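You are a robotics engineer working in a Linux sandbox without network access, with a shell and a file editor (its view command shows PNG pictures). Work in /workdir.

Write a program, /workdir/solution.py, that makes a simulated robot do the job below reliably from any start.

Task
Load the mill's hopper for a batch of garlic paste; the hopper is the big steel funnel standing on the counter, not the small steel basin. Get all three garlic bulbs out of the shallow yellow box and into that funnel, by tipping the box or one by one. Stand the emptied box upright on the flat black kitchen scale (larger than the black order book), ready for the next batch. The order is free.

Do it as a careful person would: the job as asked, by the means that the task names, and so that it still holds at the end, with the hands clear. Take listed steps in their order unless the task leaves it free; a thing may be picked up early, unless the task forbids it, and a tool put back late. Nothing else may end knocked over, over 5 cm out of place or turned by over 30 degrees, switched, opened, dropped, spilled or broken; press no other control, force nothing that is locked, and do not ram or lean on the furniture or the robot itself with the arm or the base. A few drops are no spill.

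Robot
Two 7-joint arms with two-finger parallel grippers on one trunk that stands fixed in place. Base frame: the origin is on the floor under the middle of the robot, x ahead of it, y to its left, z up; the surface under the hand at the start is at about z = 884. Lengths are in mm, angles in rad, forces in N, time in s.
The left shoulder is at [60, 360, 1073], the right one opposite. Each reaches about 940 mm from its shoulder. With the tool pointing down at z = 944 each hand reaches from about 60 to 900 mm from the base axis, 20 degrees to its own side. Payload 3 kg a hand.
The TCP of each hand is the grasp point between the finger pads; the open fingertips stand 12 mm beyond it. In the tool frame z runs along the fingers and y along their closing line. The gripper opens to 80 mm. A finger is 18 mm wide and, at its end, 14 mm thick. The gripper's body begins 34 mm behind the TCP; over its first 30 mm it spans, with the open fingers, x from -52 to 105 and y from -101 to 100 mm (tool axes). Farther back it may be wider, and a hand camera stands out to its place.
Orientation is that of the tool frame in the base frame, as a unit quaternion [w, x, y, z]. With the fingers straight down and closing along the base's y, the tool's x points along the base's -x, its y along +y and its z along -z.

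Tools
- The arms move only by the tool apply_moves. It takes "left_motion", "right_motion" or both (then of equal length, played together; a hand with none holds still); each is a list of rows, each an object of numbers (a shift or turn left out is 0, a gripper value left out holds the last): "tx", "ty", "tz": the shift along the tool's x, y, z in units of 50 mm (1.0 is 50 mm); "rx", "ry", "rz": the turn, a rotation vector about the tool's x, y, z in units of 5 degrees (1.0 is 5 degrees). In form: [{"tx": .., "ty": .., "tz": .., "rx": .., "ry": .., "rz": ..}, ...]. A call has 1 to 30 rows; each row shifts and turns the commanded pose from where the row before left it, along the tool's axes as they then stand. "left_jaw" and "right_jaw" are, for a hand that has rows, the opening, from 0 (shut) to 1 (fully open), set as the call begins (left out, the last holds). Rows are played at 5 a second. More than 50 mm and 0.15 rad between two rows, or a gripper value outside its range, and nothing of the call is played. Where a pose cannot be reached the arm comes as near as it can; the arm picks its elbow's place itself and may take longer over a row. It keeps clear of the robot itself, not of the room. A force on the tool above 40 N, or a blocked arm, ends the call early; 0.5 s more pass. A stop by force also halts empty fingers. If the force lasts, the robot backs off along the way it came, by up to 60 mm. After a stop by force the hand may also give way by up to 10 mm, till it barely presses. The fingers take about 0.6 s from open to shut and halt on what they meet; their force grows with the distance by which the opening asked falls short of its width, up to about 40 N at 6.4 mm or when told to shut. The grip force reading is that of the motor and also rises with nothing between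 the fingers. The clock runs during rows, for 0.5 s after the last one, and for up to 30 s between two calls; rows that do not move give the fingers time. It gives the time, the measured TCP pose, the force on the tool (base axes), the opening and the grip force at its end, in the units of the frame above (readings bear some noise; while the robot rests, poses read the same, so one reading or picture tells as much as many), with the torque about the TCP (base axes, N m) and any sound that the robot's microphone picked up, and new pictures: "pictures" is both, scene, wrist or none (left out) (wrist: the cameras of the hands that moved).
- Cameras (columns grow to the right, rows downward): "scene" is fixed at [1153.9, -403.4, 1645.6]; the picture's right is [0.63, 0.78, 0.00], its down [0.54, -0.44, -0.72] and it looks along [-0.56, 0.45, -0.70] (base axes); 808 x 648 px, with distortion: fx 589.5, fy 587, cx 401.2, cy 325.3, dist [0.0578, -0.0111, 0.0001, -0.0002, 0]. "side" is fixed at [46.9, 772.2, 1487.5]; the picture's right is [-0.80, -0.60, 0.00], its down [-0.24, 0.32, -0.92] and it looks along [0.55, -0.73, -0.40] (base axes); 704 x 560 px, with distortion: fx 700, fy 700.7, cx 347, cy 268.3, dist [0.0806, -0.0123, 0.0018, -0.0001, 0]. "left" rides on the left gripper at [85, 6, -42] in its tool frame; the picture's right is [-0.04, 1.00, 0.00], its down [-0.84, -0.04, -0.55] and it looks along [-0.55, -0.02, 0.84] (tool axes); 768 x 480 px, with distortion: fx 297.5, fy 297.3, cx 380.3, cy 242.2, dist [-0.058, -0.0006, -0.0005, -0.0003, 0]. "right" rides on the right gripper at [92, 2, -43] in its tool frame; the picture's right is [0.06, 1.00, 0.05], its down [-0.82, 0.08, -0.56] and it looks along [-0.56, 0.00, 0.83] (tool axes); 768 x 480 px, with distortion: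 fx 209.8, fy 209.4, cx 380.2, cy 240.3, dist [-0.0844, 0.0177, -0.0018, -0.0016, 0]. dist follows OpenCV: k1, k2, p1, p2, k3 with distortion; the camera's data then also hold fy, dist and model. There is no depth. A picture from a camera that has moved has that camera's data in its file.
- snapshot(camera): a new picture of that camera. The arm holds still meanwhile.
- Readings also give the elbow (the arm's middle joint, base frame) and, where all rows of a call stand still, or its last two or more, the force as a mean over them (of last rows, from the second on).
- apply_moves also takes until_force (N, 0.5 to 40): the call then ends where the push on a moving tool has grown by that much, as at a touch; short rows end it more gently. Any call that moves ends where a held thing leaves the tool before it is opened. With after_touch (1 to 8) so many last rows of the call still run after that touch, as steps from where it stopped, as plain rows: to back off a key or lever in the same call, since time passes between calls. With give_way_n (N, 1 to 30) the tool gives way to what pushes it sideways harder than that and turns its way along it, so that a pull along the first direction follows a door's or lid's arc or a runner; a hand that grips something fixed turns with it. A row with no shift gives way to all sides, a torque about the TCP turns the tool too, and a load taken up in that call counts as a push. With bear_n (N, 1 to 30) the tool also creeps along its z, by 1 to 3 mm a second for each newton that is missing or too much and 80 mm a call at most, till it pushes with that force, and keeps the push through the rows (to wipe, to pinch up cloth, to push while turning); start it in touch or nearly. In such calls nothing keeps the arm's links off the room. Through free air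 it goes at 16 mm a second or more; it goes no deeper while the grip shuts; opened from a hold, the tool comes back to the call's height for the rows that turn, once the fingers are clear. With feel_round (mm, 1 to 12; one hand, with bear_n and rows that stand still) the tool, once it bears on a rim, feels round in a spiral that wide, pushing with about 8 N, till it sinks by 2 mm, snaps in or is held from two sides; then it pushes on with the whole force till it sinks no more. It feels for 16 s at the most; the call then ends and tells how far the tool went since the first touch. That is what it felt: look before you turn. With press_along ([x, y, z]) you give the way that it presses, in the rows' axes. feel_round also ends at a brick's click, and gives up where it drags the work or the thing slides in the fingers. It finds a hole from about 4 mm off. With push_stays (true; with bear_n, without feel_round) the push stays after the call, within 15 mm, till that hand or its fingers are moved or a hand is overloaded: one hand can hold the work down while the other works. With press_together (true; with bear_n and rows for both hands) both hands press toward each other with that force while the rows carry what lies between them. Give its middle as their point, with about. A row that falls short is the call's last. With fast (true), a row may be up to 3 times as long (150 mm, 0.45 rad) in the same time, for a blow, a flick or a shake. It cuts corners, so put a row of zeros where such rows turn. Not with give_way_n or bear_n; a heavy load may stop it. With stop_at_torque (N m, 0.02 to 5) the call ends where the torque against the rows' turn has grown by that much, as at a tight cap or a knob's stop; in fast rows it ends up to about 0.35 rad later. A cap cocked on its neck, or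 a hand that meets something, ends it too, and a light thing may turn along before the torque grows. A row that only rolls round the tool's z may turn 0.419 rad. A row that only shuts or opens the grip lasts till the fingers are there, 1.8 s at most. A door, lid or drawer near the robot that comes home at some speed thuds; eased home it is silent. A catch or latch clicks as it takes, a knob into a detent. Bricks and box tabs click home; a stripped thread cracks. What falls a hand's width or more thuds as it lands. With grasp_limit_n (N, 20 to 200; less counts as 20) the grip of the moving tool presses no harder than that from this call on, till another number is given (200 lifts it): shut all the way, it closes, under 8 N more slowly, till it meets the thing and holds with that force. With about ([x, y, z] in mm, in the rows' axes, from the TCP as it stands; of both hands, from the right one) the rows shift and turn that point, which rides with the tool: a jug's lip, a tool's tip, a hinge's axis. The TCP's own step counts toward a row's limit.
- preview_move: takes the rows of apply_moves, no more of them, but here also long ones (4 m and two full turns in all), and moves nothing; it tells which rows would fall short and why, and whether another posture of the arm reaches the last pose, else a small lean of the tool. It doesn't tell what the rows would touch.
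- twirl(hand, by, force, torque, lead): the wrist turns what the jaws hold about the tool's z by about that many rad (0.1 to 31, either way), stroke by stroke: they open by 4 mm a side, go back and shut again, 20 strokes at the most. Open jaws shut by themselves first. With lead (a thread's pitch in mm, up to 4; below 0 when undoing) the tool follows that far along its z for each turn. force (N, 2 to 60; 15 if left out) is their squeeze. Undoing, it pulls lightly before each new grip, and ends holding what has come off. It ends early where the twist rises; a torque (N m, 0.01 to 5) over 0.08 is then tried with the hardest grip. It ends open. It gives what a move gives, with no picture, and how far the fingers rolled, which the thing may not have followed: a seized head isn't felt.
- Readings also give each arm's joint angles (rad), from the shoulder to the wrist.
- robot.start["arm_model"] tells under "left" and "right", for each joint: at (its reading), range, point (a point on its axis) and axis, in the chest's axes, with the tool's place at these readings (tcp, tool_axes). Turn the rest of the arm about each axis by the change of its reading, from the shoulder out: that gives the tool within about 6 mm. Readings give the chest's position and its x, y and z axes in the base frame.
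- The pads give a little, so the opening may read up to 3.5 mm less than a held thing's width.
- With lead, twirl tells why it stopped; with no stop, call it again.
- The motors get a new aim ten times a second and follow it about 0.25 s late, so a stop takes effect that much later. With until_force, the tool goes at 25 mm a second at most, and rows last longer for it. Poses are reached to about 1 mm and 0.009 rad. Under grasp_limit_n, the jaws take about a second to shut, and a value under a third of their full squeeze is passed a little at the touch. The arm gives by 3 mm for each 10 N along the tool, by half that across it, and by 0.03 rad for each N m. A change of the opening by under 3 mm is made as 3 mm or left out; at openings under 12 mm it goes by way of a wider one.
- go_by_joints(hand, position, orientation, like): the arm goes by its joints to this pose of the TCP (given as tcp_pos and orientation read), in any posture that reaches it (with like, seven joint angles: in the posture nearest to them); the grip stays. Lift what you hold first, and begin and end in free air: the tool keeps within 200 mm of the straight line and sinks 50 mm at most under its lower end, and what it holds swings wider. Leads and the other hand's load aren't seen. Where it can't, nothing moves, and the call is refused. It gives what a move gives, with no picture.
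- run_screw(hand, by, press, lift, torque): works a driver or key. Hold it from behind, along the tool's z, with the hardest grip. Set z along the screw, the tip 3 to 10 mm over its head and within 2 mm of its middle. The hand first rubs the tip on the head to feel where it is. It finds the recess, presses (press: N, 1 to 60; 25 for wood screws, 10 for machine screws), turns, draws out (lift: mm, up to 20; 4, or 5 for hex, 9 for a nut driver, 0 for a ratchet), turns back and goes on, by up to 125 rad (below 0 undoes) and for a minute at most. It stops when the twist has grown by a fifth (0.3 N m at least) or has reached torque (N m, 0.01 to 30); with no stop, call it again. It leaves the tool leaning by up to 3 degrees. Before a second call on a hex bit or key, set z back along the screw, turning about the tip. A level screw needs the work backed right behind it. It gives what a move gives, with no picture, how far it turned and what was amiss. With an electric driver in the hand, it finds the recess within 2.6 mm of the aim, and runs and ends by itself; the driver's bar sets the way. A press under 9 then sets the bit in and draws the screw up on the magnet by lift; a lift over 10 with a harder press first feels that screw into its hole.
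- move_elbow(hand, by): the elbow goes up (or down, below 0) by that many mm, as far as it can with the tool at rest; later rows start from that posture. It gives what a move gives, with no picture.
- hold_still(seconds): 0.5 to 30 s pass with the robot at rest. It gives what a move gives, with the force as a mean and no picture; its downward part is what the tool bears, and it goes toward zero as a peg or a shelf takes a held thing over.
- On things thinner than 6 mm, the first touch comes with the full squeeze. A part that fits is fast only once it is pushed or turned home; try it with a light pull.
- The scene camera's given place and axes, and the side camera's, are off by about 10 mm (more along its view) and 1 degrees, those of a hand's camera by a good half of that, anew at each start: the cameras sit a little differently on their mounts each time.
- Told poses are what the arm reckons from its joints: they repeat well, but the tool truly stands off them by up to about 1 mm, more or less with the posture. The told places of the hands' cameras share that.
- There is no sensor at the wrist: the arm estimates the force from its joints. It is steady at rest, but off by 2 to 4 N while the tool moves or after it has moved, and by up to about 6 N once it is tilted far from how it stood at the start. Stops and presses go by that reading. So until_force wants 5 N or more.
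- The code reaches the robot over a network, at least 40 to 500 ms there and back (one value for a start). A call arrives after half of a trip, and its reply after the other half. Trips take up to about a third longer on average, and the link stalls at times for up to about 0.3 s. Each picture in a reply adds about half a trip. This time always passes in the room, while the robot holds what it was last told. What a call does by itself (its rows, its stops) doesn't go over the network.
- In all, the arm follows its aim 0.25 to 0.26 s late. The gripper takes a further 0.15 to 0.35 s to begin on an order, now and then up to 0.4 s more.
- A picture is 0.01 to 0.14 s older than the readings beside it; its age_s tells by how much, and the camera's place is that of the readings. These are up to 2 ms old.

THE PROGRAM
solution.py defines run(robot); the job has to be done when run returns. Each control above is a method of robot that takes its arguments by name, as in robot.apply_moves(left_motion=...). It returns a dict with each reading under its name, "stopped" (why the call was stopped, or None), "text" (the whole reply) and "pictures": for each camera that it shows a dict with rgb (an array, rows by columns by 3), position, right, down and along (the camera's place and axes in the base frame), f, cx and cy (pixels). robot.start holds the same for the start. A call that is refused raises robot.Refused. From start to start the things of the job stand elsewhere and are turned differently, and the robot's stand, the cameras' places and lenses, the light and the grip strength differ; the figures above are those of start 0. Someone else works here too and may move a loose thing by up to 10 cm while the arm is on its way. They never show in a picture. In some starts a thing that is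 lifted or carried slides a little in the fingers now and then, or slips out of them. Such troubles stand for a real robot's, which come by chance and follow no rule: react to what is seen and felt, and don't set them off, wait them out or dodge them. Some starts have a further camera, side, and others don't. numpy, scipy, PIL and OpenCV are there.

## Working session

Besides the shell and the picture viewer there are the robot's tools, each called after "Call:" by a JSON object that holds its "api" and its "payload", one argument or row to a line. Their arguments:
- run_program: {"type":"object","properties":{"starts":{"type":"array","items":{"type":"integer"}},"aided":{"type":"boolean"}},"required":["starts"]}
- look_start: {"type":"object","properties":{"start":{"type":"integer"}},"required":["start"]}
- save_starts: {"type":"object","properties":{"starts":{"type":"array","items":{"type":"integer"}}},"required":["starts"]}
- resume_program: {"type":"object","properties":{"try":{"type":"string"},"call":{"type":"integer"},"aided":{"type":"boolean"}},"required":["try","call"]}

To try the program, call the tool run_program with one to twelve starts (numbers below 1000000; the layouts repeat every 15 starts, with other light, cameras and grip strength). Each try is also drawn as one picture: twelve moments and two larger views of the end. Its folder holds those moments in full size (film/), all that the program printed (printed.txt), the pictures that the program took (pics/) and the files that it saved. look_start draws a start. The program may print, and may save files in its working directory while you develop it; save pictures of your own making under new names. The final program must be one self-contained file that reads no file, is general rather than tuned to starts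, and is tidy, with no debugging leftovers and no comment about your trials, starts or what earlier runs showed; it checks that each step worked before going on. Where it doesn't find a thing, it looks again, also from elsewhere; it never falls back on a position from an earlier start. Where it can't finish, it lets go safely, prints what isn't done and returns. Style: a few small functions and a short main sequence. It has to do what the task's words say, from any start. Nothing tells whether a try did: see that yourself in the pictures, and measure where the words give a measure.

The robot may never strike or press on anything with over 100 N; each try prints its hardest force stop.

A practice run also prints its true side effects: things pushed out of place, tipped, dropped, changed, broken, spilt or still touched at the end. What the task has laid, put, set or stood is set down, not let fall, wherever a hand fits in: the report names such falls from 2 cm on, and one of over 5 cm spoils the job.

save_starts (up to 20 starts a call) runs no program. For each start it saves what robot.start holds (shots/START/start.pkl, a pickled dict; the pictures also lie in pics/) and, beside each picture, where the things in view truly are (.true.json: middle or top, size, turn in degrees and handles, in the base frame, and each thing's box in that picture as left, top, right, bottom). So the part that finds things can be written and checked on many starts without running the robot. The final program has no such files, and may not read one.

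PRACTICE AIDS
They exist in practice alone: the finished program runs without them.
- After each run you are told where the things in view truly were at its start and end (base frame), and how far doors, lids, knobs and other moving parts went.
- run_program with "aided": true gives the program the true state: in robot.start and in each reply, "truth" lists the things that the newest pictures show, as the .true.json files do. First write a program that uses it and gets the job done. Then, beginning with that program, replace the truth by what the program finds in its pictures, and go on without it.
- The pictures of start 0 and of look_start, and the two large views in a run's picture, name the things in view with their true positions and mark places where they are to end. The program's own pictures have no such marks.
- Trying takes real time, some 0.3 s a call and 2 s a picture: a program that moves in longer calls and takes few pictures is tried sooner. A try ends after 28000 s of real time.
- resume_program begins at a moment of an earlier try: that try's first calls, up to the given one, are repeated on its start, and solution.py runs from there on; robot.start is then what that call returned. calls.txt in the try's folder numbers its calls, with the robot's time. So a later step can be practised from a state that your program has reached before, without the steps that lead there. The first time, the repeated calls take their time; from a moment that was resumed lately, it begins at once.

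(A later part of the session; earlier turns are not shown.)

View /workdir/v/a.png

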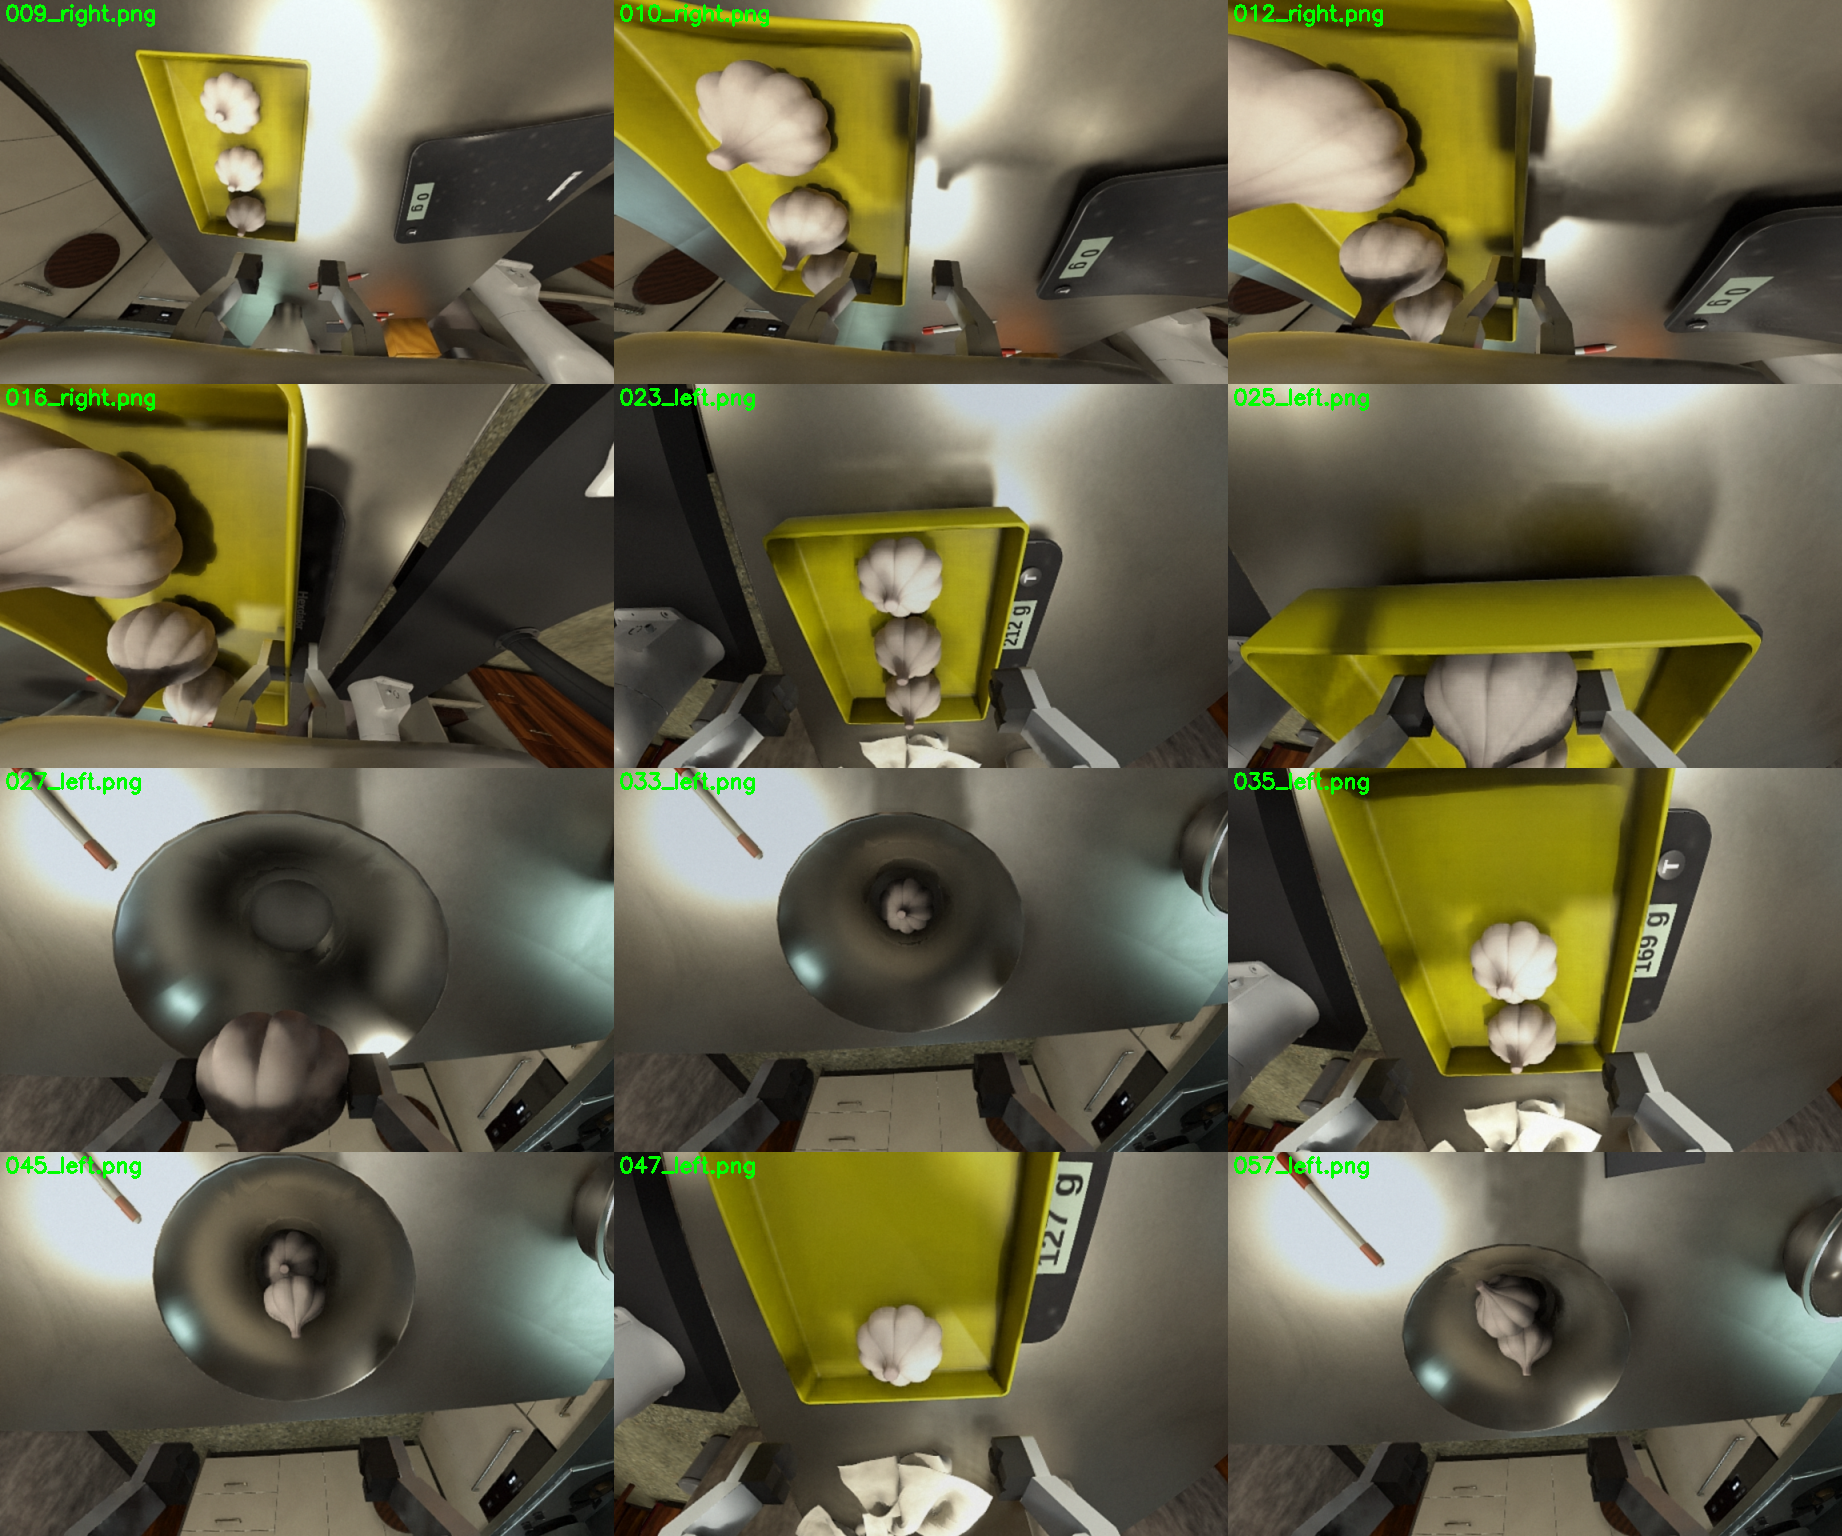

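```bash
cd /workdir; df -h . | tail -1; cat > dev/logwrap.py <<'E'


# ---- development wrapper: logs every call's readings and truth beside the pictures ----
import json as _json, traceback as _tb
class _Logged:
    def __init__(s, robot):
        s._r=robot; s.start=robot.start; s.Refused=robot.Refused; s.n=0; s.log=[]; s._add('start',{},robot.start)
    def _add(s,name,kw,r):
        e={k:v for k,v in r.items() if k not in('pictures','arm_model')}
        e.update(n=s.n,call=name,cams=list(r.get('pictures') or {}),where=[f.name for f in _tb.extract_stack() if not f.name.startswith('_')][-7:],
                 kw={k:(len(v) if k.endswith('motion') else v) for k,v in kw.items()})
        s.log.append(e)
    def __getattr__(s,name):
        f=getattr(s._r,name)
        def _g(**kw):
            s.n+=1; r=f(**kw); s._add(name,kw,r); return r
        return _g
_run=run
def run(robot):
    L=_Logged(robot)
    try: _run(L)
    finally: _json.dump(L.log,open('log.json','w'),default=lambda o:o.tolist() if hasattr(o,'tolist') else str(o))
E
cat > dev/exp2.py <<'E'
import numpy as np, cv2
from scipy.spatial.transform import Rotation as Rot
SIDE={'left':1,'right':-1}
DOWN=Rot.from_euler('y',np.pi)
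def unit(a): return np.array([np.cos(a),np.sin(a),0.])
def wrap(a,period=2*np.pi): return (a+period/2)%period-period/2
def pose(p,yaw,lean=0.,toward=0.): return np.array([*p,yaw,lean*np.sin(toward),-lean*np.cos(toward)])
def axes(q): return Rot.from_rotvec([q[4],q[5],0])*Rot.from_euler('z',q[3])*DOWN
def up(q,d): return q+[0,0,d,0,0,0]
def at_z(q,z): return up(q,z-q[2])
def shoulder(h): return np.array([60,360*SIDE[h],1073.])
def bearing(h,p): d=p[:3]-shoulder(h); return np.arctan2(d[1],d[0])
def dist(h,p): return np.hypot(*(p[:3]-shoulder(h))[:2])
def own_yaw(h,p,yaw): m=bearing(h,p)-SIDE[h]*np.pi/4; return m+wrap(yaw-m)
class Arms:
    def __init__(s,robot): s.robot=robot; s.now=robot.start; s.T={}; s.see(robot.start)
    def see(s,r):
        T={}
        for t in r['truth']: T.setdefault(t['name'],[]).append(t)
        s.T.update(T)
    def pose(s,h):
        p=np.array(s.now[h+'_tcp_pos'],float); r=Rot.from_quat(s.now[h+'_orientation'],scalar_first=True)
        lean=Rot.align_vectors([r.apply([0,0,1])],[[0,0,-1]])[0]
        yaw=(lean.inv()*r*DOWN.inv()).as_rotvec()[2]
        return np.array([*p,own_yaw(h,p,yaw),*lean.as_rotvec()[:2]])
    def rows(s,h,way,step):
        path=[s.pose(h)]
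        for q in way:
            d=q-path[-1]; n=int(max(np.linalg.norm(d[:3]),np.linalg.norm(d[3:])*340)/step)+1
            path+=list(np.linspace(path[-1],q,n+1)[1:])
        return [dict(zip(('tx','ty','tz','rx','ry','rz'),map(float,[*(axes(a).inv().apply((b-a)[:3])/50),*((axes(a).inv()*axes(b)).as_rotvec(degrees=True)/5)]))) for a,b in zip(path,path[1:])]
    def move(s,ways,step=45.,jaw=None,pictures=None,**kw):
        rows={h:s.rows(h,w,step) for h,w in ways.items()}; n=max(map(len,rows.values()))
        for h in rows:
            rows[h]+=[{}]*(n-len(rows[h]))
            if pictures: rows[h]+=[{}]*2
            if jaw is not None: kw[h+'_jaw']=jaw/80
        n=max(map(len,rows.values()))
        for i in range(0,n,30):
            if pictures and i+30>=n: kw['pictures']=pictures
            s.now=s.robot.apply_moves(**{h+'_motion':r[i:i+30] for h,r in rows.items()},**kw); s.see(s.now)
            if s.now['stopped']: break
        for h,w in ways.items():
            e=s.pose(h)-w[-1]
            if s.now['stopped'] or np.linalg.norm(e[:3])>4 or np.linalg.norm(e[3:])>.03: print('move',h,'t',s.now['time_s'],'to',w[-1].round(2),'err',e.round(2),s.now[h+'_joint angles'],s.now['stopped'])
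        return not s.now['stopped']
    def grip(s,h,w,n=4,**kw):
        s.now=s.robot.apply_moves(**{h+'_motion':[{}]*n,h+'_jaw':w/80},**kw); s.see(s.now)
        return s.now[h+'_opening']
    def snap(s,*cams):
        for c in cams:
            if c in s.robot.start['pictures']: s.see(s.robot.snapshot(camera=c))
    def thing(s,name):
        t=s.T[name][0]; return np.array(t['centre']),np.radians(t['yaw'])
def park(h,z0): return pose([290,470*SIDE[h],z0+250],-SIDE[h]*1.2)
def move_box(A,z0):
    for attempt in range(4):
        c,yaw=A.thing('yellow food box'); sc,sy=A.thing('kitchen scale')
        tgt=sc+12*unit(sy+np.pi/2)
        if np.hypot(*(tgt-c)[:2])<8: return
        best=[]
        for h in SIDE:
            for a in (0,np.pi):
                for b in (0,np.pi):
                    for f in (1,-1):
                        g=c+73.5*unit(yaw+a); turn=wrap(sy+np.pi/2+b-yaw-a); g2=tgt+73.5*unit(yaw+a+turn)
                        y1=own_yaw(h,g,yaw+a+f*np.pi/2); y2=y1+turn
                        tw=max(abs(y-bearing(h,p)+SIDE[h]*np.pi/4) for y,p in((y1,g),(y2,g2)))
                        cost=max(dist(h,g),dist(h,g2),740)+20*abs(turn)+500*max(0,tw-2.5)+5*tw+max(0,330-dist(h,g2))
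                        best.append((cost,h,a,f,turn))
        cost,h,a,f,turn=min(best); print('box plan',min(best))
        def grasp():
            c,yaw=A.thing('yellow food box'); g=c+73.5*unit(yaw+a)+[0,0,10.5]
            return pose(g,own_yaw(h,g,yaw+a+f*np.pi/2))
        A.move({h:[at_z(A.pose(h),z0+200),up(grasp(),150)]},jaw=35,pictures='wrist')
        A.move({h:[up(grasp(),60)]},pictures='wrist')
        g=grasp()
        A.move({h:[up(g,60),up(g,30)]},pictures='wrist')
        if np.linalg.norm(grasp()-g)>3: print('box moved late'); continue
        if not A.move({h:[g]},step=5,until_force=8): continue
        print('box grip',A.grip(h,0,grasp_limit_n=200))
        ok=A.move({h:[at_z(g,z0+58)]},step=10)
        for k in range(3):
            if not ok: break
            sc,sy=A.thing('kitchen scale'); tgt=sc+12*unit(sy+np.pi/2)
            y2=g[3]+turn+wrap(sy-g[3]-turn,np.pi); g2=at_z(pose(tgt+73.5*unit(y2-f*np.pi/2),y2),z0+58)
            if np.linalg.norm(A.pose(h)-g2)<4: break
            ok=A.move({h:[g2]},step=20,pictures='both'); A.snap('side',*[o for o in SIDE if o!=h])
        if ok: A.move({h:[up(g2,-25)]},step=3,until_force=6)
        A.grip(h,25); A.move({h:[at_z(A.pose(h),z0+200)]},step=25,pictures='both')
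        A.move({h:[park(h,z0)]})
def move_bulbs(A,z0):
    for attempt in range(7):
        A.snap('scene')
        fc,_=A.thing('mill hopper'); h=min(SIDE,key=lambda h:dist(h,fc))
        def loose(): 
            fc,_=A.thing('mill hopper')
            return [np.array(b['centre']) for b in A.T['garlic bulb'] if np.hypot(*(np.array(b['centre'])-fc)[:2])>60]
        bs=loose()
        if not bs: A.snap('side'); bs=loose()
        if not bs: break
        k=3-len(bs)
        b=min(bs,key=lambda b:np.linalg.norm(b-fc))
        def grasp():
            p=min(loose() or [b],key=lambda q:np.linalg.norm(q-b)); _,yaw=A.thing('yellow food box')
            be=bearing(h,p); y=be+wrap(yaw+np.pi/2-be,np.pi)
            return pose(p-[0,0,1],y,max(0,dist(h,p)-770)/190,be)
        A.move({h:[at_z(A.pose(h),z0+200),at_z(grasp(),z0+200)]},jaw=80,pictures='wrist')
        A.move({h:[up(grasp(),80)]},pictures='wrist')
        g=grasp()
        A.move({h:[up(g,80),up(g,42)]},pictures='wrist')
        if np.linalg.norm(grasp()-g)>3: print('bulb moved late'); continue
        if not A.move({h:[g]},step=5,until_force=8): continue
        w=A.grip(h,0,n=6,grasp_limit_n=20); print('bulb grip',w)
        ok=A.move({h:[at_z(g,z0+90)]},step=15)
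        for j in range(3):
            if not ok: break
            fc,_=A.thing('mill hopper'); be=bearing(h,fc)
            f=at_z(pose(fc+[0,-18,24][k]*unit(be),be),z0+[81,81,92][k]); top=at_z(f,z0+180)
            if np.linalg.norm(A.pose(h)-top)<5: break
            d=top-g; side=at_z(g+d*max(0,1-130/np.hypot(*d[:2])),z0+90)
            ok=A.move({h:[side,at_z(side,z0+155),top] if j==0 else [top]},step=30,pictures='wrist')
        ok=ok and A.move({h:[up(f,30)]},step=15)
        if ok:
            A.move({h:[f]},step=4,until_force=6); A.grip(h,w+10)
        else: A.grip(h,80,pictures='both'); A.snap('side',*[o for o in SIDE if o!=h])
        A.move({h:[at_z(A.pose(h),z0+200)]},step=25,pictures='wrist')
    A.move({h:[park(h,z0)]})
def run(robot):
    np.set_printoptions(suppress=True)
    A=Arms(robot); z0=A.T['yellow food box'][0]['foot_top_z'][0]
    A.move({h:[at_z(A.pose(h),z0+240)] for h in SIDE})
    for x,y,z,yaw,lean in [(450,170,240,0,-.35),(680,180,230,-.3,0),(560,210,220,-1.6,0),(430,300,220,-.6,.35)]:
        A.move({h:[pose([x,y*s,z0+z],yaw*s,lean,yaw*s)] for h,s in SIDE.items()},pictures='wrist')
    A.move({h:[park(h,z0)] for h in SIDE},pictures='both'); A.snap('side')
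    fc,_=A.thing('mill hopper'); c,_=A.thing('yellow food box'); h=min(SIDE,key=lambda h:dist(h,fc))
    if dist(h,c)<700: move_bulbs(A,z0); move_box(A,z0)
    else: move_box(A,z0); move_bulbs(A,z0)
    A.snap('side','left','right','scene')
E
cat dev/exp2.py dev/logwrap.py > solution.py
```

```text
/dev/vda        252G  1.6G   80G   2% /
```

Call:
{"api": "run_program", "payload": {
  "starts": [1,2,3,4,5,6],
  "aided": true
}}

```text
start 1: the program ran to its end; ended at 119 s after 64 calls; force stops 0; side effects: none; picture: runs/003_start1/film.png
truly, at the start (base frame, mm): garlic bulb middle [774.0, -183.0, 914.0], turned -76.0 degrees; mill hopper middle [734.0, 168.0, 940.0], turned -101.0 degrees; garlic bulb middle [739.0, -48.0, 914.0], turned -76.0 degrees; garlic bulb middle [756.0, -116.0, 914.0], turned -76.0 degrees; yellow food box middle [756.0, -116.0, 899.0], turned 14.0 degrees; kitchen scale middle [501.0, -70.0, 893.0], turned -30.0 degrees; ballpoint pen middle [533.0, 148.0, 889.0], turned -14.0 degrees; ballpoint pen middle [522.0, 351.0, 889.0], turned 0.0 degrees; ballpoint pen middle [534.0, 395.0, 889.0], turned 5.0 degrees; kitchen scale tare button middle [507.0, -172.0, 903.0], slid to -0.0 (shut 0.0, open 2.0); dish cloth middle [465.0, -401.0, 902.0], its own corners [[364.0, -352.0, 885.0], [434.0, -399.0, 885.0], [505.0, -394.0, 885.0], [481.0, -311.0, 885.0]], 27% lying open; order book cover middle [567.0, 461.0, 893.0], turned to -0.0 degrees (shut 0.0, open 170.0); order book middle [567.0, 461.0, 888.0], turned -87.0 degrees; tissue box middle [397.0, 471.0, 928.0], turned -88.0 degrees
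truly, at the end (base frame, mm): garlic bulb middle [753.0, 170.0, 914.0], turned -24.0 degrees; mill hopper middle [744.0, 174.0, 940.0], turned -102.0 degrees; garlic bulb middle [769.0, 153.0, 951.0], turned 18.0 degrees; garlic bulb middle [718.0, 189.0, 937.0], turned 8.0 degrees; yellow food box middle [508.0, -60.0, 917.0], turned 60.0 degrees; kitchen scale middle [501.0, -70.0, 893.0], turned -30.0 degrees; tissue box middle [397.0, 471.0, 928.0], turned -88.0 degrees; dish cloth middle [371.0, -575.0, 901.0], its own corners [[386.0, -474.0, 894.0], [401.0, -592.0, 885.0], [327.0, -684.0, 885.0], [316.0, -472.0, 885.0]], 34% lying open; tissue box middle [413.0, 607.0, 928.0], turned -89.0 degrees; dish cloth middle [465.0, -401.0, 902.0], its own corners [[364.0, -352.0, 885.0], [434.0, -399.0, 885.0], [505.0, -394.0, 885.0], [481.0, -311.0, 885.0]], 27% lying open; ballpoint pen middle [534.0, 395.0, 889.0], turned 5.0 degrees; payment notice middle [344.0, 750.0, 932.0], turned -90.0 degrees; ballpoint pen middle [522.0, 351.0, 889.0], turned 0.0 degrees; order book cover middle [567.0, 461.0, 893.0], turned to -0.0 degrees (shut 0.0, open 170.0); order book middle [567.0, 461.0, 888.0], turned -87.0 degrees; kitchen scale tare button middle [507.0, -172.0, 903.0], slid to -0.0 (shut 0.0, open 2.0)
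truly, parts that move: kitchen scale tare button slides from 0 (shut) to 2 (open) mm: -0 at the start, -0 to -0 on the way, -0 at the end; order book cover turns from 0 (shut) to 170 (open) degrees: -0 at the start, -0 to -0 on the way, -0 at the end
box plan (np.float64(762.6030972236715), 'right', 3.141592653589793, -1, np.float64(0.8028514559173923))
box grip 2.6
move right t 31.9 to [ 470.25 -123.26  917.      2.62    0.      0.  ] err [ 0.35 -0.14 10.5  -0.    0.   -0.  ] [0.253, 0.009, 0.269, 2.478, -0.003, 0.648, -2.091] stopped in row 8 (right hand): the force on the tool changed by as much as was asked; the commanded pose now lies on the row's line, as far along as the tool got
bulb grip 54.6
bulb grip 54.3
bulb grip 54.6

start 2: the program ran to its end; ended at 164 s after 67 calls; force stops 0; side effects: none; picture: runs/003_start2/film.png
truly, at the start (base frame, mm): garlic bulb middle [793.0, -58.0, 912.0], turned -78.0 degrees; mill hopper middle [678.0, 366.0, 938.0], turned 172.0 degrees; garlic bulb middle [765.0, 79.0, 912.0], turned -78.0 degrees; garlic bulb middle [779.0, 10.0, 912.0], turned -78.0 degrees; yellow food box middle [779.0, 10.0, 898.0], turned 12.0 degrees; kitchen scale middle [409.0, -77.0, 891.0], turned 56.0 degrees; kitchen scale tare button middle [511.0, -80.0, 901.0], slid to -0.0 (shut 0.0, open 2.0); dish cloth middle [507.0, -319.0, 900.0], its own corners [[400.0, -283.0, 883.0], [475.0, -320.0, 883.0], [545.0, -306.0, 883.0], [511.0, -228.0, 883.0]], 27% lying open; ballpoint pen middle [510.0, 217.0, 887.0], turned 28.0 degrees; mug middle [705.0, -351.0, 938.0], turned -110.0 degrees; ballpoint pen middle [467.0, 434.0, 887.0], turned 7.0 degrees; ballpoint pen middle [473.0, 480.0, 887.0], turned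 12.0 degrees; order book cover middle [497.0, 549.0, 891.0], turned to -0.0 degrees (shut 0.0, open 170.0); order book middle [497.0, 549.0, 886.0], turned -80.0 degrees; dish cloth middle [436.0, -503.0, 899.0], its own corners [[437.0, -402.0, 893.0], [468.0, -517.0, 883.0], [406.0, -618.0, 883.0], [367.0, -408.0, 883.0]], 34% lying open
truly, at the end (base frame, mm): garlic bulb middle [714.0, 384.0, 956.0], turned 3.0 degrees; mill hopper middle [685.0, 383.0, 938.0], turned 173.0 degrees; garlic bulb middle [695.0, 381.0, 912.0], turned -3.0 degrees; garlic bulb middle [656.0, 387.0, 936.0], turned 32.0 degrees; yellow food box middle [399.0, -69.0, 916.0], turned -34.0 degrees; kitchen scale middle [409.0, -77.0, 891.0], turned 56.0 degrees; tissue box middle [327.0, 537.0, 926.0], turned -81.0 degrees; dish cloth middle [436.0, -503.0, 899.0], its own corners [[437.0, -402.0, 893.0], [468.0, -517.0, 883.0], [406.0, -618.0, 883.0], [367.0, -408.0, 883.0]], 34% lying open; tissue box middle [325.0, 674.0, 926.0], turned -82.0 degrees; ballpoint pen middle [467.0, 434.0, 887.0], turned 7.0 degrees; ballpoint pen middle [473.0, 480.0, 887.0], turned 12.0 degrees; order book cover middle [497.0, 549.0, 891.0], turned to -0.0 degrees (shut 0.0, open 170.0); order book middle [497.0, 549.0, 886.0], turned -80.0 degrees; dish cloth middle [507.0, -319.0, 900.0], its own corners [[400.0, -283.0, 883.0], [475.0, -320.0, 883.0], [545.0, -306.0, 883.0], [511.0, -228.0, 883.0]], 27% lying open; ballpoint pen middle [510.0, 217.0, 887.0], turned 28.0 degrees
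truly, parts that move: kitchen scale tare button slides from 0 (shut) to 2 (open) mm: -0 at the start, -0 to -0 on the way, -0 at the end; order book cover turns from 0 (shut) to 170 (open) degrees: -0 at the start, -0 to -0 on the way, -0 at the end; top counter drawer slides from 0 (shut) to 460 (open) mm: 0 at the start, 0 to 0 on the way, 0 at the end
box plan (np.float64(759.4556894623189), 'right', 3.141592653589793, -1, np.float64(-0.8028514559173914))
box grip 2.7
move right t 42.6 to [338.12 -29.19 915.     0.98   0.     0.  ] err [-0.52  0.69 11.9  -0.   -0.   -0.  ] [0.586, -0.101, 0.295, 2.608, 0.045, 0.632, -0.134] stopped in row 7 (right hand): the force on the tool changed by as much as was asked; the commanded pose now lies on the row's line, as far along as the tool got
bulb grip 54.3
bulb grip 54.3
bulb grip 54.5

start 3: the program ran to its end; ended at 142 s after 73 calls; force stops 0; side effects: none; picture: runs/003_start3/film.png
truly, at the start (base frame, mm): garlic bulb middle [528.0, 137.0, 906.0], turned 91.0 degrees; mill hopper middle [546.0, -182.0, 932.0], turned 92.0 degrees; garlic bulb middle [530.0, -3.0, 906.0], turned 91.0 degrees; garlic bulb middle [529.0, 67.0, 906.0], turned 91.0 degrees; yellow food box middle [529.0, 67.0, 892.0], turned -179.0 degrees; kitchen scale middle [813.0, 91.0, 885.0], turned -129.0 degrees; ballpoint pen middle [752.0, -150.0, 881.0], turned 86.0 degrees
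truly, at the end (base frame, mm): garlic bulb middle [576.0, -181.0, 945.0], turned 7.0 degrees; mill hopper middle [547.0, -194.0, 932.0], turned 87.0 degrees; garlic bulb middle [556.0, -191.0, 906.0], turned 21.0 degrees; garlic bulb middle [519.0, -201.0, 930.0], turned 51.0 degrees; yellow food box middle [824.0, 85.0, 910.0], turned 141.0 degrees; kitchen scale middle [813.0, 91.0, 885.0], turned -129.0 degrees; mug middle [616.0, 378.0, 932.0], turned 41.0 degrees; steel basin middle [527.0, -702.0, 907.0], turned 84.0 degrees
truly, parts that move: kitchen scale tare button slides from 0 (shut) to 2 (open) mm: -0 at the start, -0 to -0 on the way, -0 at the end; order book cover turns from 0 (shut) to 170 (open) degrees: -0 at the start, -0 to -0 on the way, -0 at the end; top counter drawer slides from 0 (shut) to 460 (open) mm: 0 at the start, 0 to 0 on the way, 0 at the end
move right t 24.1 to [530.    -3.   905.     1.59   0.    -0.  ] err [-0.3   0.3  29.7   0.   -0.01 -0.  ] [0.4, 0.305, 0.264, 2.049, -0.12, 0.805, -0.855] stopped in row 5 (right hand): the force on the tool changed by as much as was asked; the commanded pose now lies on the row's line, as far along as the tool got
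move right t 31.6 to [530.    -3.   905.     1.59   0.    -0.  ] err [-0.3  -0.1  25.8  -0.01 -0.   -0.  ] [0.386, 0.309, 0.274, 2.056, -0.12, 0.789, -0.848] stopped in row 6 (right hand): the force on the tool changed by as much as was asked; the commanded pose now lies on the row's line, as far along as the tool got
bulb grip 54.4
bulb grip 54.4
bulb grip 54.4
box plan (np.float64(761.5715291650545), 'left', 0, 1, np.float64(-0.698131700797731))
box grip 2.6
move left t 132.4 to [765.21 129.7  909.    -2.25   0.     0.  ] err [ 0.49  0.7  11.8   0.   -0.   -0.  ] [0.206, 0.77, 0.15, 1.318, -0.119, 1.058, -1.878] stopped in row 7 (left hand): the force on the tool changed by as much as was asked; the commanded pose now lies on the row's line, as far along as the tool got

start 4: the program ran to its end; ended at 139 s after 64 calls; force stops 0; side effects: none; picture: runs/003_start4/film.png
truly, at the start (base frame, mm): garlic bulb middle [774.0, -159.0, 909.0], turned -82.0 degrees; mill hopper middle [745.0, 324.0, 935.0], turned -91.0 degrees; garlic bulb middle [754.0, -20.0, 909.0], turned -82.0 degrees; garlic bulb middle [764.0, -89.0, 909.0], turned -82.0 degrees; yellow food box middle [764.0, -89.0, 895.0], turned 8.0 degrees; kitchen scale middle [463.0, -68.0, 889.0], turned -3.0 degrees; ballpoint pen middle [572.0, 130.0, 885.0], turned -84.0 degrees; ballpoint pen middle [515.0, 370.0, 885.0], turned 1.0 degrees; ballpoint pen middle [527.0, 415.0, 885.0], turned 6.0 degrees; kitchen scale tare button middle [513.0, -157.0, 899.0], slid to -0.0 (shut 0.0, open 2.0); order book cover middle [558.0, 481.0, 888.0], turned to -0.0 degrees (shut 0.0, open 170.0); order book middle [558.0, 481.0, 884.0], turned -86.0 degrees
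truly, at the end (base frame, mm): mill hopper middle [754.0, 332.0, 935.0], turned -92.0 degrees; garlic bulb middle [783.0, 327.0, 955.0], turned 0.0 degrees; garlic bulb middle [725.0, 338.0, 934.0], turned 24.0 degrees; yellow food box middle [464.0, -56.0, 913.0], turned 87.0 degrees; kitchen scale middle [463.0, -68.0, 889.0], turned -3.0 degrees; tissue box middle [388.0, 488.0, 924.0], turned -87.0 degrees; dish cloth middle [380.0, -558.0, 897.0], its own corners [[393.0, -457.0, 890.0], [410.0, -575.0, 880.0], [338.0, -668.0, 880.0], [323.0, -456.0, 880.0]], 34% lying open; tissue box middle [402.0, 625.0, 924.0], turned -88.0 degrees; dish cloth middle [471.0, -382.0, 898.0], its own corners [[369.0, -335.0, 880.0], [439.0, -381.0, 880.0], [511.0, -374.0, 880.0], [485.0, -293.0, 880.0]], 27% lying open; ballpoint pen middle [527.0, 415.0, 885.0], turned 6.0 degrees; ballpoint pen middle [515.0, 370.0, 885.0], turned 1.0 degrees; order book cover middle [558.0, 481.0, 888.0], turned to -0.0 degrees (shut 0.0, open 170.0); order book middle [558.0, 481.0, 884.0], turned -86.0 degrees; payment notice middle [330.0, 766.0, 928.0], turned -89.0 degrees; kitchen scale tare button middle [513.0, -157.0, 899.0], slid to -0.0 (shut 0.0, open 2.0)
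truly, parts that move: kitchen scale tare button slides from 0 (shut) to 2 (open) mm: -0 at the start, -0 to -0 on the way, -0 at the end; order book cover turns from 0 (shut) to 170 (open) degrees: -0 at the start, -0 to -0 on the way, -0 at the end
box plan (np.float64(776.4795353909278), 'right', 3.141592653589793, -1, np.float64(1.3788101090755198))
box grip 2.4
move right t 38.0 to [ 459.78 -129.42  913.      3.09    0.      0.  ] err [-0.08 -0.08 11.    0.    0.01 -0.  ] [0.286, -0.016, 0.236, 2.519, 0.014, 0.634, -2.578] stopped in row 7 (right hand): the force on the tool changed by as much as was asked; the commanded pose now lies on the row's line, as far along as the tool got
bulb grip 54.2
move left t 78.7 to [ 464.    -56.   1080.     -0.05    0.      0.  ] err [ 2.3  -1.2   3.1   0.   -0.01  0.  ] [0.122, 0.12, 0.702, 1.92, -0.079, 1.127, 0.803] None
bulb grip 54.6
bulb grip 54.2

start 5: the program ran to its end; ended at 132 s after 65 calls; force stops 0; side effects: none; picture: runs/003_start5/film.png
truly, at the start (base frame, mm): garlic bulb middle [807.0, -267.0, 907.0], turned -88.0 degrees; mill hopper middle [773.0, 82.0, 933.0], turned -88.0 degrees; garlic bulb middle [801.0, -127.0, 907.0], turned -88.0 degrees; garlic bulb middle [804.0, -197.0, 907.0], turned -88.0 degrees; yellow food box middle [804.0, -197.0, 893.0], turned 2.0 degrees; kitchen scale middle [480.0, -214.0, 886.0], turned 64.0 degrees; ballpoint pen middle [601.0, 27.0, 882.0], turned -16.0 degrees; dish cloth middle [474.0, -461.0, 896.0], its own corners [[377.0, -405.0, 878.0], [443.0, -457.0, 878.0], [514.0, -457.0, 878.0], [496.0, -373.0, 878.0]], 27% lying open; kitchen scale tare button middle [581.0, -203.0, 896.0], slid to -0.0 (shut 0.0, open 2.0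); ballpoint pen middle [586.0, 284.0, 882.0], turned -5.0 degrees
truly, at the end (base frame, mm): garlic bulb middle [811.0, 86.0, 950.0], turned -17.0 degrees; mill hopper middle [781.0, 93.0, 933.0], turned -88.0 degrees; garlic bulb middle [754.0, 104.0, 932.0], turned -33.0 degrees; yellow food box middle [469.0, -210.0, 911.0], turned -26.0 degrees; kitchen scale middle [480.0, -214.0, 886.0], turned 64.0 degrees; tissue box middle [469.0, 413.0, 921.0], turned -93.0 degrees; dish cloth middle [368.0, -628.0, 895.0], its own corners [[389.0, -529.0, 888.0], [397.0, -647.0, 878.0], [316.0, -734.0, 878.0], [320.0, -521.0, 878.0]], 34% lying open; dish cloth middle [474.0, -461.0, 896.0], its own corners [[377.0, -405.0, 878.0], [443.0, -457.0, 878.0], [514.0, -457.0, 878.0], [496.0, -373.0, 878.0]], 27% lying open; tissue box middle [495.0, 548.0, 921.0], turned -94.0 degrees; payment notice middle [436.0, 695.0, 926.0], turned -95.0 degrees; ballpoint pen middle [601.0, 328.0, 882.0], turned 0.0 degrees; ballpoint pen middle [586.0, 284.0, 882.0], turned -5.0 degrees; order book cover middle [638.0, 391.0, 886.0], turned to -0.0 degrees (shut 0.0, open 170.0); order book middle [638.0, 391.0, 881.0], turned -92.0 degrees
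truly, parts that move: kitchen scale tare button slides from 0 (shut) to 2 (open) mm: -0 at the start, -0 to -0 on the way, -0 at the end; order book cover turns from 0 (shut) to 170 (open) degrees: -0 at the start, -0 to -0 on the way, -0 at the end
box plan (np.float64(752.7011392955066), 'right', 3.141592653589793, -1, np.float64(-0.4886921905584125))
box grip 2.7
move right t 34.7 to [ 403.15 -176.52  910.      1.12    0.      0.  ] err [ 0.15 -0.38 11.2  -0.   -0.   -0.  ] [0.342, -0.208, 0.159, 2.749, 0.052, 0.595, -0.661] stopped in row 7 (right hand): the force on the tool changed by as much as was asked; the commanded pose now lies on the row's line, as far along as the tool got
bulb grip 54.4
bulb grip 54.4
bulb grip 54.4
move left t 116.3 to [ 796.38   74.32 1057.     -0.37    0.      0.  ] err [-12.48 -10.72  -1.7   -0.06   0.    -0.  ] [0.421, 1.038, -0.105, 0.489, 0.087, 1.614, -0.059] None
move left t 117.2 to [ 803.51   84.67 1057.     -0.35    0.      0.  ] err [-17.71 -17.87  -1.5   -0.06   0.    -0.01] [0.412, 1.079, -0.101, 0.414, 0.086, 1.646, -0.044] None
move left t 118.2 to [ 803.51   84.67 1057.     -0.35    0.      0.  ] err [-17.01 -15.87  -1.5   -0.05   0.    -0.  ] [0.408, 1.072, -0.101, 0.428, 0.086, 1.639, -0.038] None
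move left t 125.4 to [ 803.6    84.9  1077.     -0.36   -0.01    0.01] err [ -1.9    0.   -61.9    0.     0.01  -0.  ] [0.363, 1.108, -0.028, 0.463, 0.024, 1.573, -0.005] None

start 6: the program ran to its end; ended at 120 s after 65 calls; force stops 0; side effects: none; picture: runs/003_start6/film.png
truly, at the start (base frame, mm): garlic bulb middle [812.0, -221.0, 902.0], turned -108.0 degrees; mill hopper middle [788.0, 87.0, 928.0], turned -84.0 degrees; garlic bulb middle [855.0, -88.0, 902.0], turned -108.0 degrees; garlic bulb middle [834.0, -154.0, 902.0], turned -108.0 degrees; yellow food box middle [834.0, -154.0, 888.0], turned -18.0 degrees; kitchen scale middle [500.0, -135.0, 881.0], turned -78.0 degrees; ballpoint pen middle [564.0, 301.0, 877.0], turned 1.0 degrees; ballpoint pen middle [654.0, 63.0, 877.0], turned -51.0 degrees; ballpoint pen middle [575.0, 346.0, 877.0], turned 6.0 degrees; kitchen scale tare button middle [428.0, -207.0, 892.0], slid to -0.0 (shut 0.0, open 2.0); order book cover middle [605.0, 412.0, 881.0], turned to -0.0 degrees (shut 0.0, open 170.0); order book middle [605.0, 412.0, 876.0], turned -86.0 degrees; tissue box middle [435.0, 417.0, 916.0], turned -87.0 degrees
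truly, at the end (base frame, mm): garlic bulb middle [819.0, 72.0, 939.0], turned 3.0 degrees; mill hopper middle [797.0, 99.0, 928.0], turned -83.0 degrees; garlic bulb middle [807.0, 96.0, 902.0], turned -13.0 degrees; garlic bulb middle [770.0, 108.0, 927.0], turned -20.0 degrees; yellow food box middle [512.0, -133.0, 906.0], turned 12.0 degrees; kitchen scale middle [500.0, -135.0, 881.0], turned -78.0 degrees; tissue box middle [435.0, 417.0, 916.0], turned -87.0 degrees; tissue box middle [447.0, 554.0, 916.0], turned -88.0 degrees; dish cloth middle [444.0, -629.0, 890.0], its own corners [[455.0, -528.0, 883.0], [474.0, -645.0, 873.0], [403.0, -740.0, 873.0], [385.0, -528.0, 873.0]], 34% lying open; payment notice middle [373.0, 694.0, 921.0], turned -89.0 degrees; dish cloth middle [532.0, -452.0, 891.0], its own corners [[429.0, -406.0, 873.0], [500.0, -451.0, 873.0], [571.0, -443.0, 873.0], [544.0, -362.0, 873.0]], 27% lying open; kitchen scale tare button middle [428.0, -207.0, 892.0], slid to -0.0 (shut 0.0, open 2.0); ballpoint pen middle [575.0, 346.0, 877.0], turned 6.0 degrees; order book cover middle [605.0, 412.0, 881.0], turned to -0.0 degrees (shut 0.0, open 170.0); order book middle [605.0, 412.0, 876.0], turned -86.0 degrees; ballpoint pen middle [564.0, 301.0, 877.0], turned 1.0 degrees
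truly, parts that move: kitchen scale tare button slides from 0 (shut) to 2 (open) mm: -0 at the start, -0 to -0 on the way, -0 at the end; order book cover turns from 0 (shut) to 170 (open) degrees: -0 at the start, -0 to -0 on the way, -0 at the end
box plan (np.float64(753.2112248450975), 'right', 3.141592653589793, -1, np.float64(0.5235987755982991))
box grip 2.7
move right t 32.9 to [ 439.84 -147.79  905.      1.78    0.      0.  ] err [ 0.26  0.09 22.9  -0.    0.   -0.01] [0.23, -0.098, 0.284, 2.602, 0.045, 0.627, -1.299] stopped in row 2 (right hand): the force on the tool changed by as much as was asked; the commanded pose now lies on the row's line, as far along as the tool got
bulb grip 54.3
move left t 64.1 to [ 791.1    89.4  1072.     -0.35   -0.      0.01] err [-0.4  0.3 -9.1  0.  -0.  -0. ] [0.33, 1.028, 0.077, 0.489, -0.063, 1.63, 0.014] None
bulb grip 54.0
bulb grip 54.3
move left t 105.6 to [ 813.5    80.66 1052.     -0.36    0.      0.  ] err [-30.5  -28.26  -7.4   -0.11  -0.    -0.  ] [0.377, 1.056, 0.084, 0.483, -0.072, 1.597, -0.045] None
move left t 106.5 to [ 819.62   90.99 1052.     -0.34    0.      0.  ] err [-35.62 -37.09  -7.2   -0.11  -0.01  -0.  ] [0.375, 1.058, 0.084, 0.482, -0.07, 1.597, -0.04] None
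move left t 107.3 to [ 819.62   90.99 1052.     -0.34    0.      0.  ] err [-34.82 -34.49  -7.2   -0.11  -0.    -0.  ] [0.372, 1.058, 0.082, 0.483, -0.07, 1.599, -0.035] None
move left t 108.4 to [819.62  90.99 994.    -0.34   0.     0.  ] err [-26.12 -23.19  35.5   -0.08  -0.    -0.01] [0.36, 1.11, 0.077, 0.426, -0.068, 1.602, -0.028] None
move left t 111.8 to [819.62  90.99 964.    -0.34   0.     0.  ] err [-10.42  -6.29  19.6   -0.02  -0.    -0.  ] [0.346, 1.152, 0.019, 0.466, -0.016, 1.522, -0.003] None
move left t 114.3 to [ 809.2    84.9  1072.     -0.36   -0.     -0.  ] err [ -1.7   0.1 -78.    0.    0.    0. ] [0.349, 1.122, 0.014, 0.492, -0.01, 1.524, -0.005] None
```

```bash
cd /workdir; cat > dev/events.py <<'E'
import json,sys,numpy as np
for d in sys.argv[1:]:
    L=json.load(open(d+'/log.json')); last={}
    print('==',d)
    for e in L:
        for t in e.get('truth',[]):
            if t['name'] in('garlic bulb','ballpoint pen','dish cloth','tissue box') : continue
            c=np.array(t['centre']); k=t['name']
            if k in last and np.linalg.norm(c-last[k][0])>2 and not(k=='yellow food box' and min(e.get('left_opening',0),e.get('right_opening',0))<30):
                print('  calls',last[k][1],'->',e['n'],'t',e.get('time_s'),k,c-last[k][0],'tilt',t.get('tilt'),e['where'][-2:],e.get('left_tcp_pos'),e.get('right_tcp_pos'))
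            last[k]=(c,e['n'])
        extra=[k for k in e if 'sound' in k or 'heard' in k or 'micro' in k]
        if extra: print('  call',e['n'],[(k,e[k]) for k in extra])
E
python3 dev/events.py runs/003_start*; sed -n 20,45p runs/003_start1/calls.txt | cut -c1-150
```

```text
== runs/003_start1
  calls 51 -> 52 t 105.2 mill hopper [10.  5.  0.] tilt 0 ['move_bulbs', 'move'] [757.2, 162.0, 1064.1] [291.4, -470.6, 1133.1]
== runs/003_start2
  calls 27 -> 28 t 74.1 mill hopper [1. 2. 0.] tilt 0 ['move_bulbs', 'move'] [677.0, 366.4, 1061.5] [288.9, -470.0, 1131.2]
  calls 53 -> 54 t 145.2 mill hopper [ 6. 15.  0.] tilt 0 ['move_bulbs', 'move'] [702.1, 368.1, 1063.0] [288.9, -470.0, 1131.2]
== runs/003_start3
  calls 16 -> 17 t 31.6 mill hopper [ 0. -5.  0.] tilt 0 ['move_bulbs', 'move'] [289.4, 469.1, 1126.8] [529.7, -3.1, 930.8]
  calls 21 -> 22 t 39.7 mill hopper [ 1. -5.  0.] tilt 0 ['move_bulbs', 'move'] [289.5, 469.0, 1126.8] [531.0, -2.8, 905.7]
== runs/003_start4
  calls 51 -> 52 t 123.3 mill hopper [7. 7. 0.] tilt 0 ['move_bulbs', 'move'] [771.2, 322.2, 1058.1] [290.6, -469.9, 1130.7]
== runs/003_start5
  calls 51 -> 52 t 116.3 mill hopper [ 7. 10.  0.] tilt 0 ['move_bulbs', 'move'] [783.9, 63.6, 1055.3] [291.2, -470.1, 1126.1]
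== runs/003_start6
  calls 27 -> 28 t 56.9 mill hopper [3. 2. 0.] tilt 0 ['move_bulbs', 'move'] [787.8, 87.0, 1052.8] [289.4, -469.5, 1123.2]
  calls 51 -> 52 t 105.6 mill hopper [ 6. 10.  0.] tilt 0 ['move_bulbs', 'move'] [783.0, 52.4, 1044.6] [289.4, -469.5, 1123.1]
20 39.0 s apply_moves
21 39.1 s snapshot
22 43.4 s apply_moves
23 44.8 s apply_moves
24 46.2 s apply_moves
25 48.7 s apply_moves
26 51.5 s apply_moves
27 52.7 s apply_moves
28 56.6 s apply_moves
29 58.3 s apply_moves
30 60.5 s apply_moves
31 62.3 s apply_moves
32 64.2 s apply_moves
33 64.4 s snapshot
34 67.4 s apply_moves
35 68.9 s apply_moves
36 70.3 s apply_moves
37 72.8 s apply_moves
38 75.5 s apply_moves
39 76.7 s apply_moves
40 80.7 s apply_moves
41 82.3 s apply_moves
42 84.5 s apply_moves
43 86.3 s apply_moves
44 88.3 s apply_moves
45 88.5 s snapshot
```

```bash
cd /workdir; python3 - <<'E'
s=open('dev/exp2.py').read()
s=s.replace("1-130/np.hypot","1-200/np.hypot")
s=s.replace("if s.now['stopped'] or np.linalg.norm(e[:3])>4 or np.linalg.norm(e[3:])>.03: print('move',h,'t',s.now['time_s'],'to',w[-1].round(2),'err',e.round(2),s.now[h+'_joint angles'],s.now['stopped'])",
"if (s.now['stopped'] and step!=3) or (np.linalg.norm(e[:3])>6 and step!=3) or np.linalg.norm(e[3:])>.03: print('move',h,'t',s.now['time_s'],'to',w[-1].round(2),'err',e.round(2),s.now['stopped'])")
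s=s.replace("; print('box plan',min(best))","").replace("; print('bulb grip',w)","").replace("print('box grip',A.grip(h,0,grasp_limit_n=200))","A.grip(h,0,grasp_limit_n=200)")
s=s.replace("f=at_z(pose(fc+[0,-18,24][k]*unit(be),be),z0+[81,81,92][k]); top=at_z(f,z0+180)",
"f=at_z(pose(fc+[0,18,-24][k]*unit(be),be,max(0,dist(h,fc)-755)/190,be),z0+[81,81,92][k]); top=at_z(pose(f[:3],be,max(0,dist(h,f)-745)/190,be),z0+180)")
s=s.replace("A.move({h:[at_z(A.pose(h),z0+200)]},step=25,pictures='wrist')","A.move({h:[up(top,20) if ok else at_z(A.pose(h),z0+200)]},step=25,pictures='wrist')")
s=s.replace("y=be+wrap(yaw+np.pi/2-be,np.pi)\n","y=be+wrap(yaw+np.pi/2-be,np.pi)\n            if np.hypot(*(p-105*unit(y)-fc)[:2])<110: y=own_yaw(h,p,y+np.pi*(1-.2*SIDE[h]))\n")
open('dev/exp2.py','w').write(s)
E
cat dev/exp2.py dev/logwrap.py > solution.py
```

```text
(no output)
```

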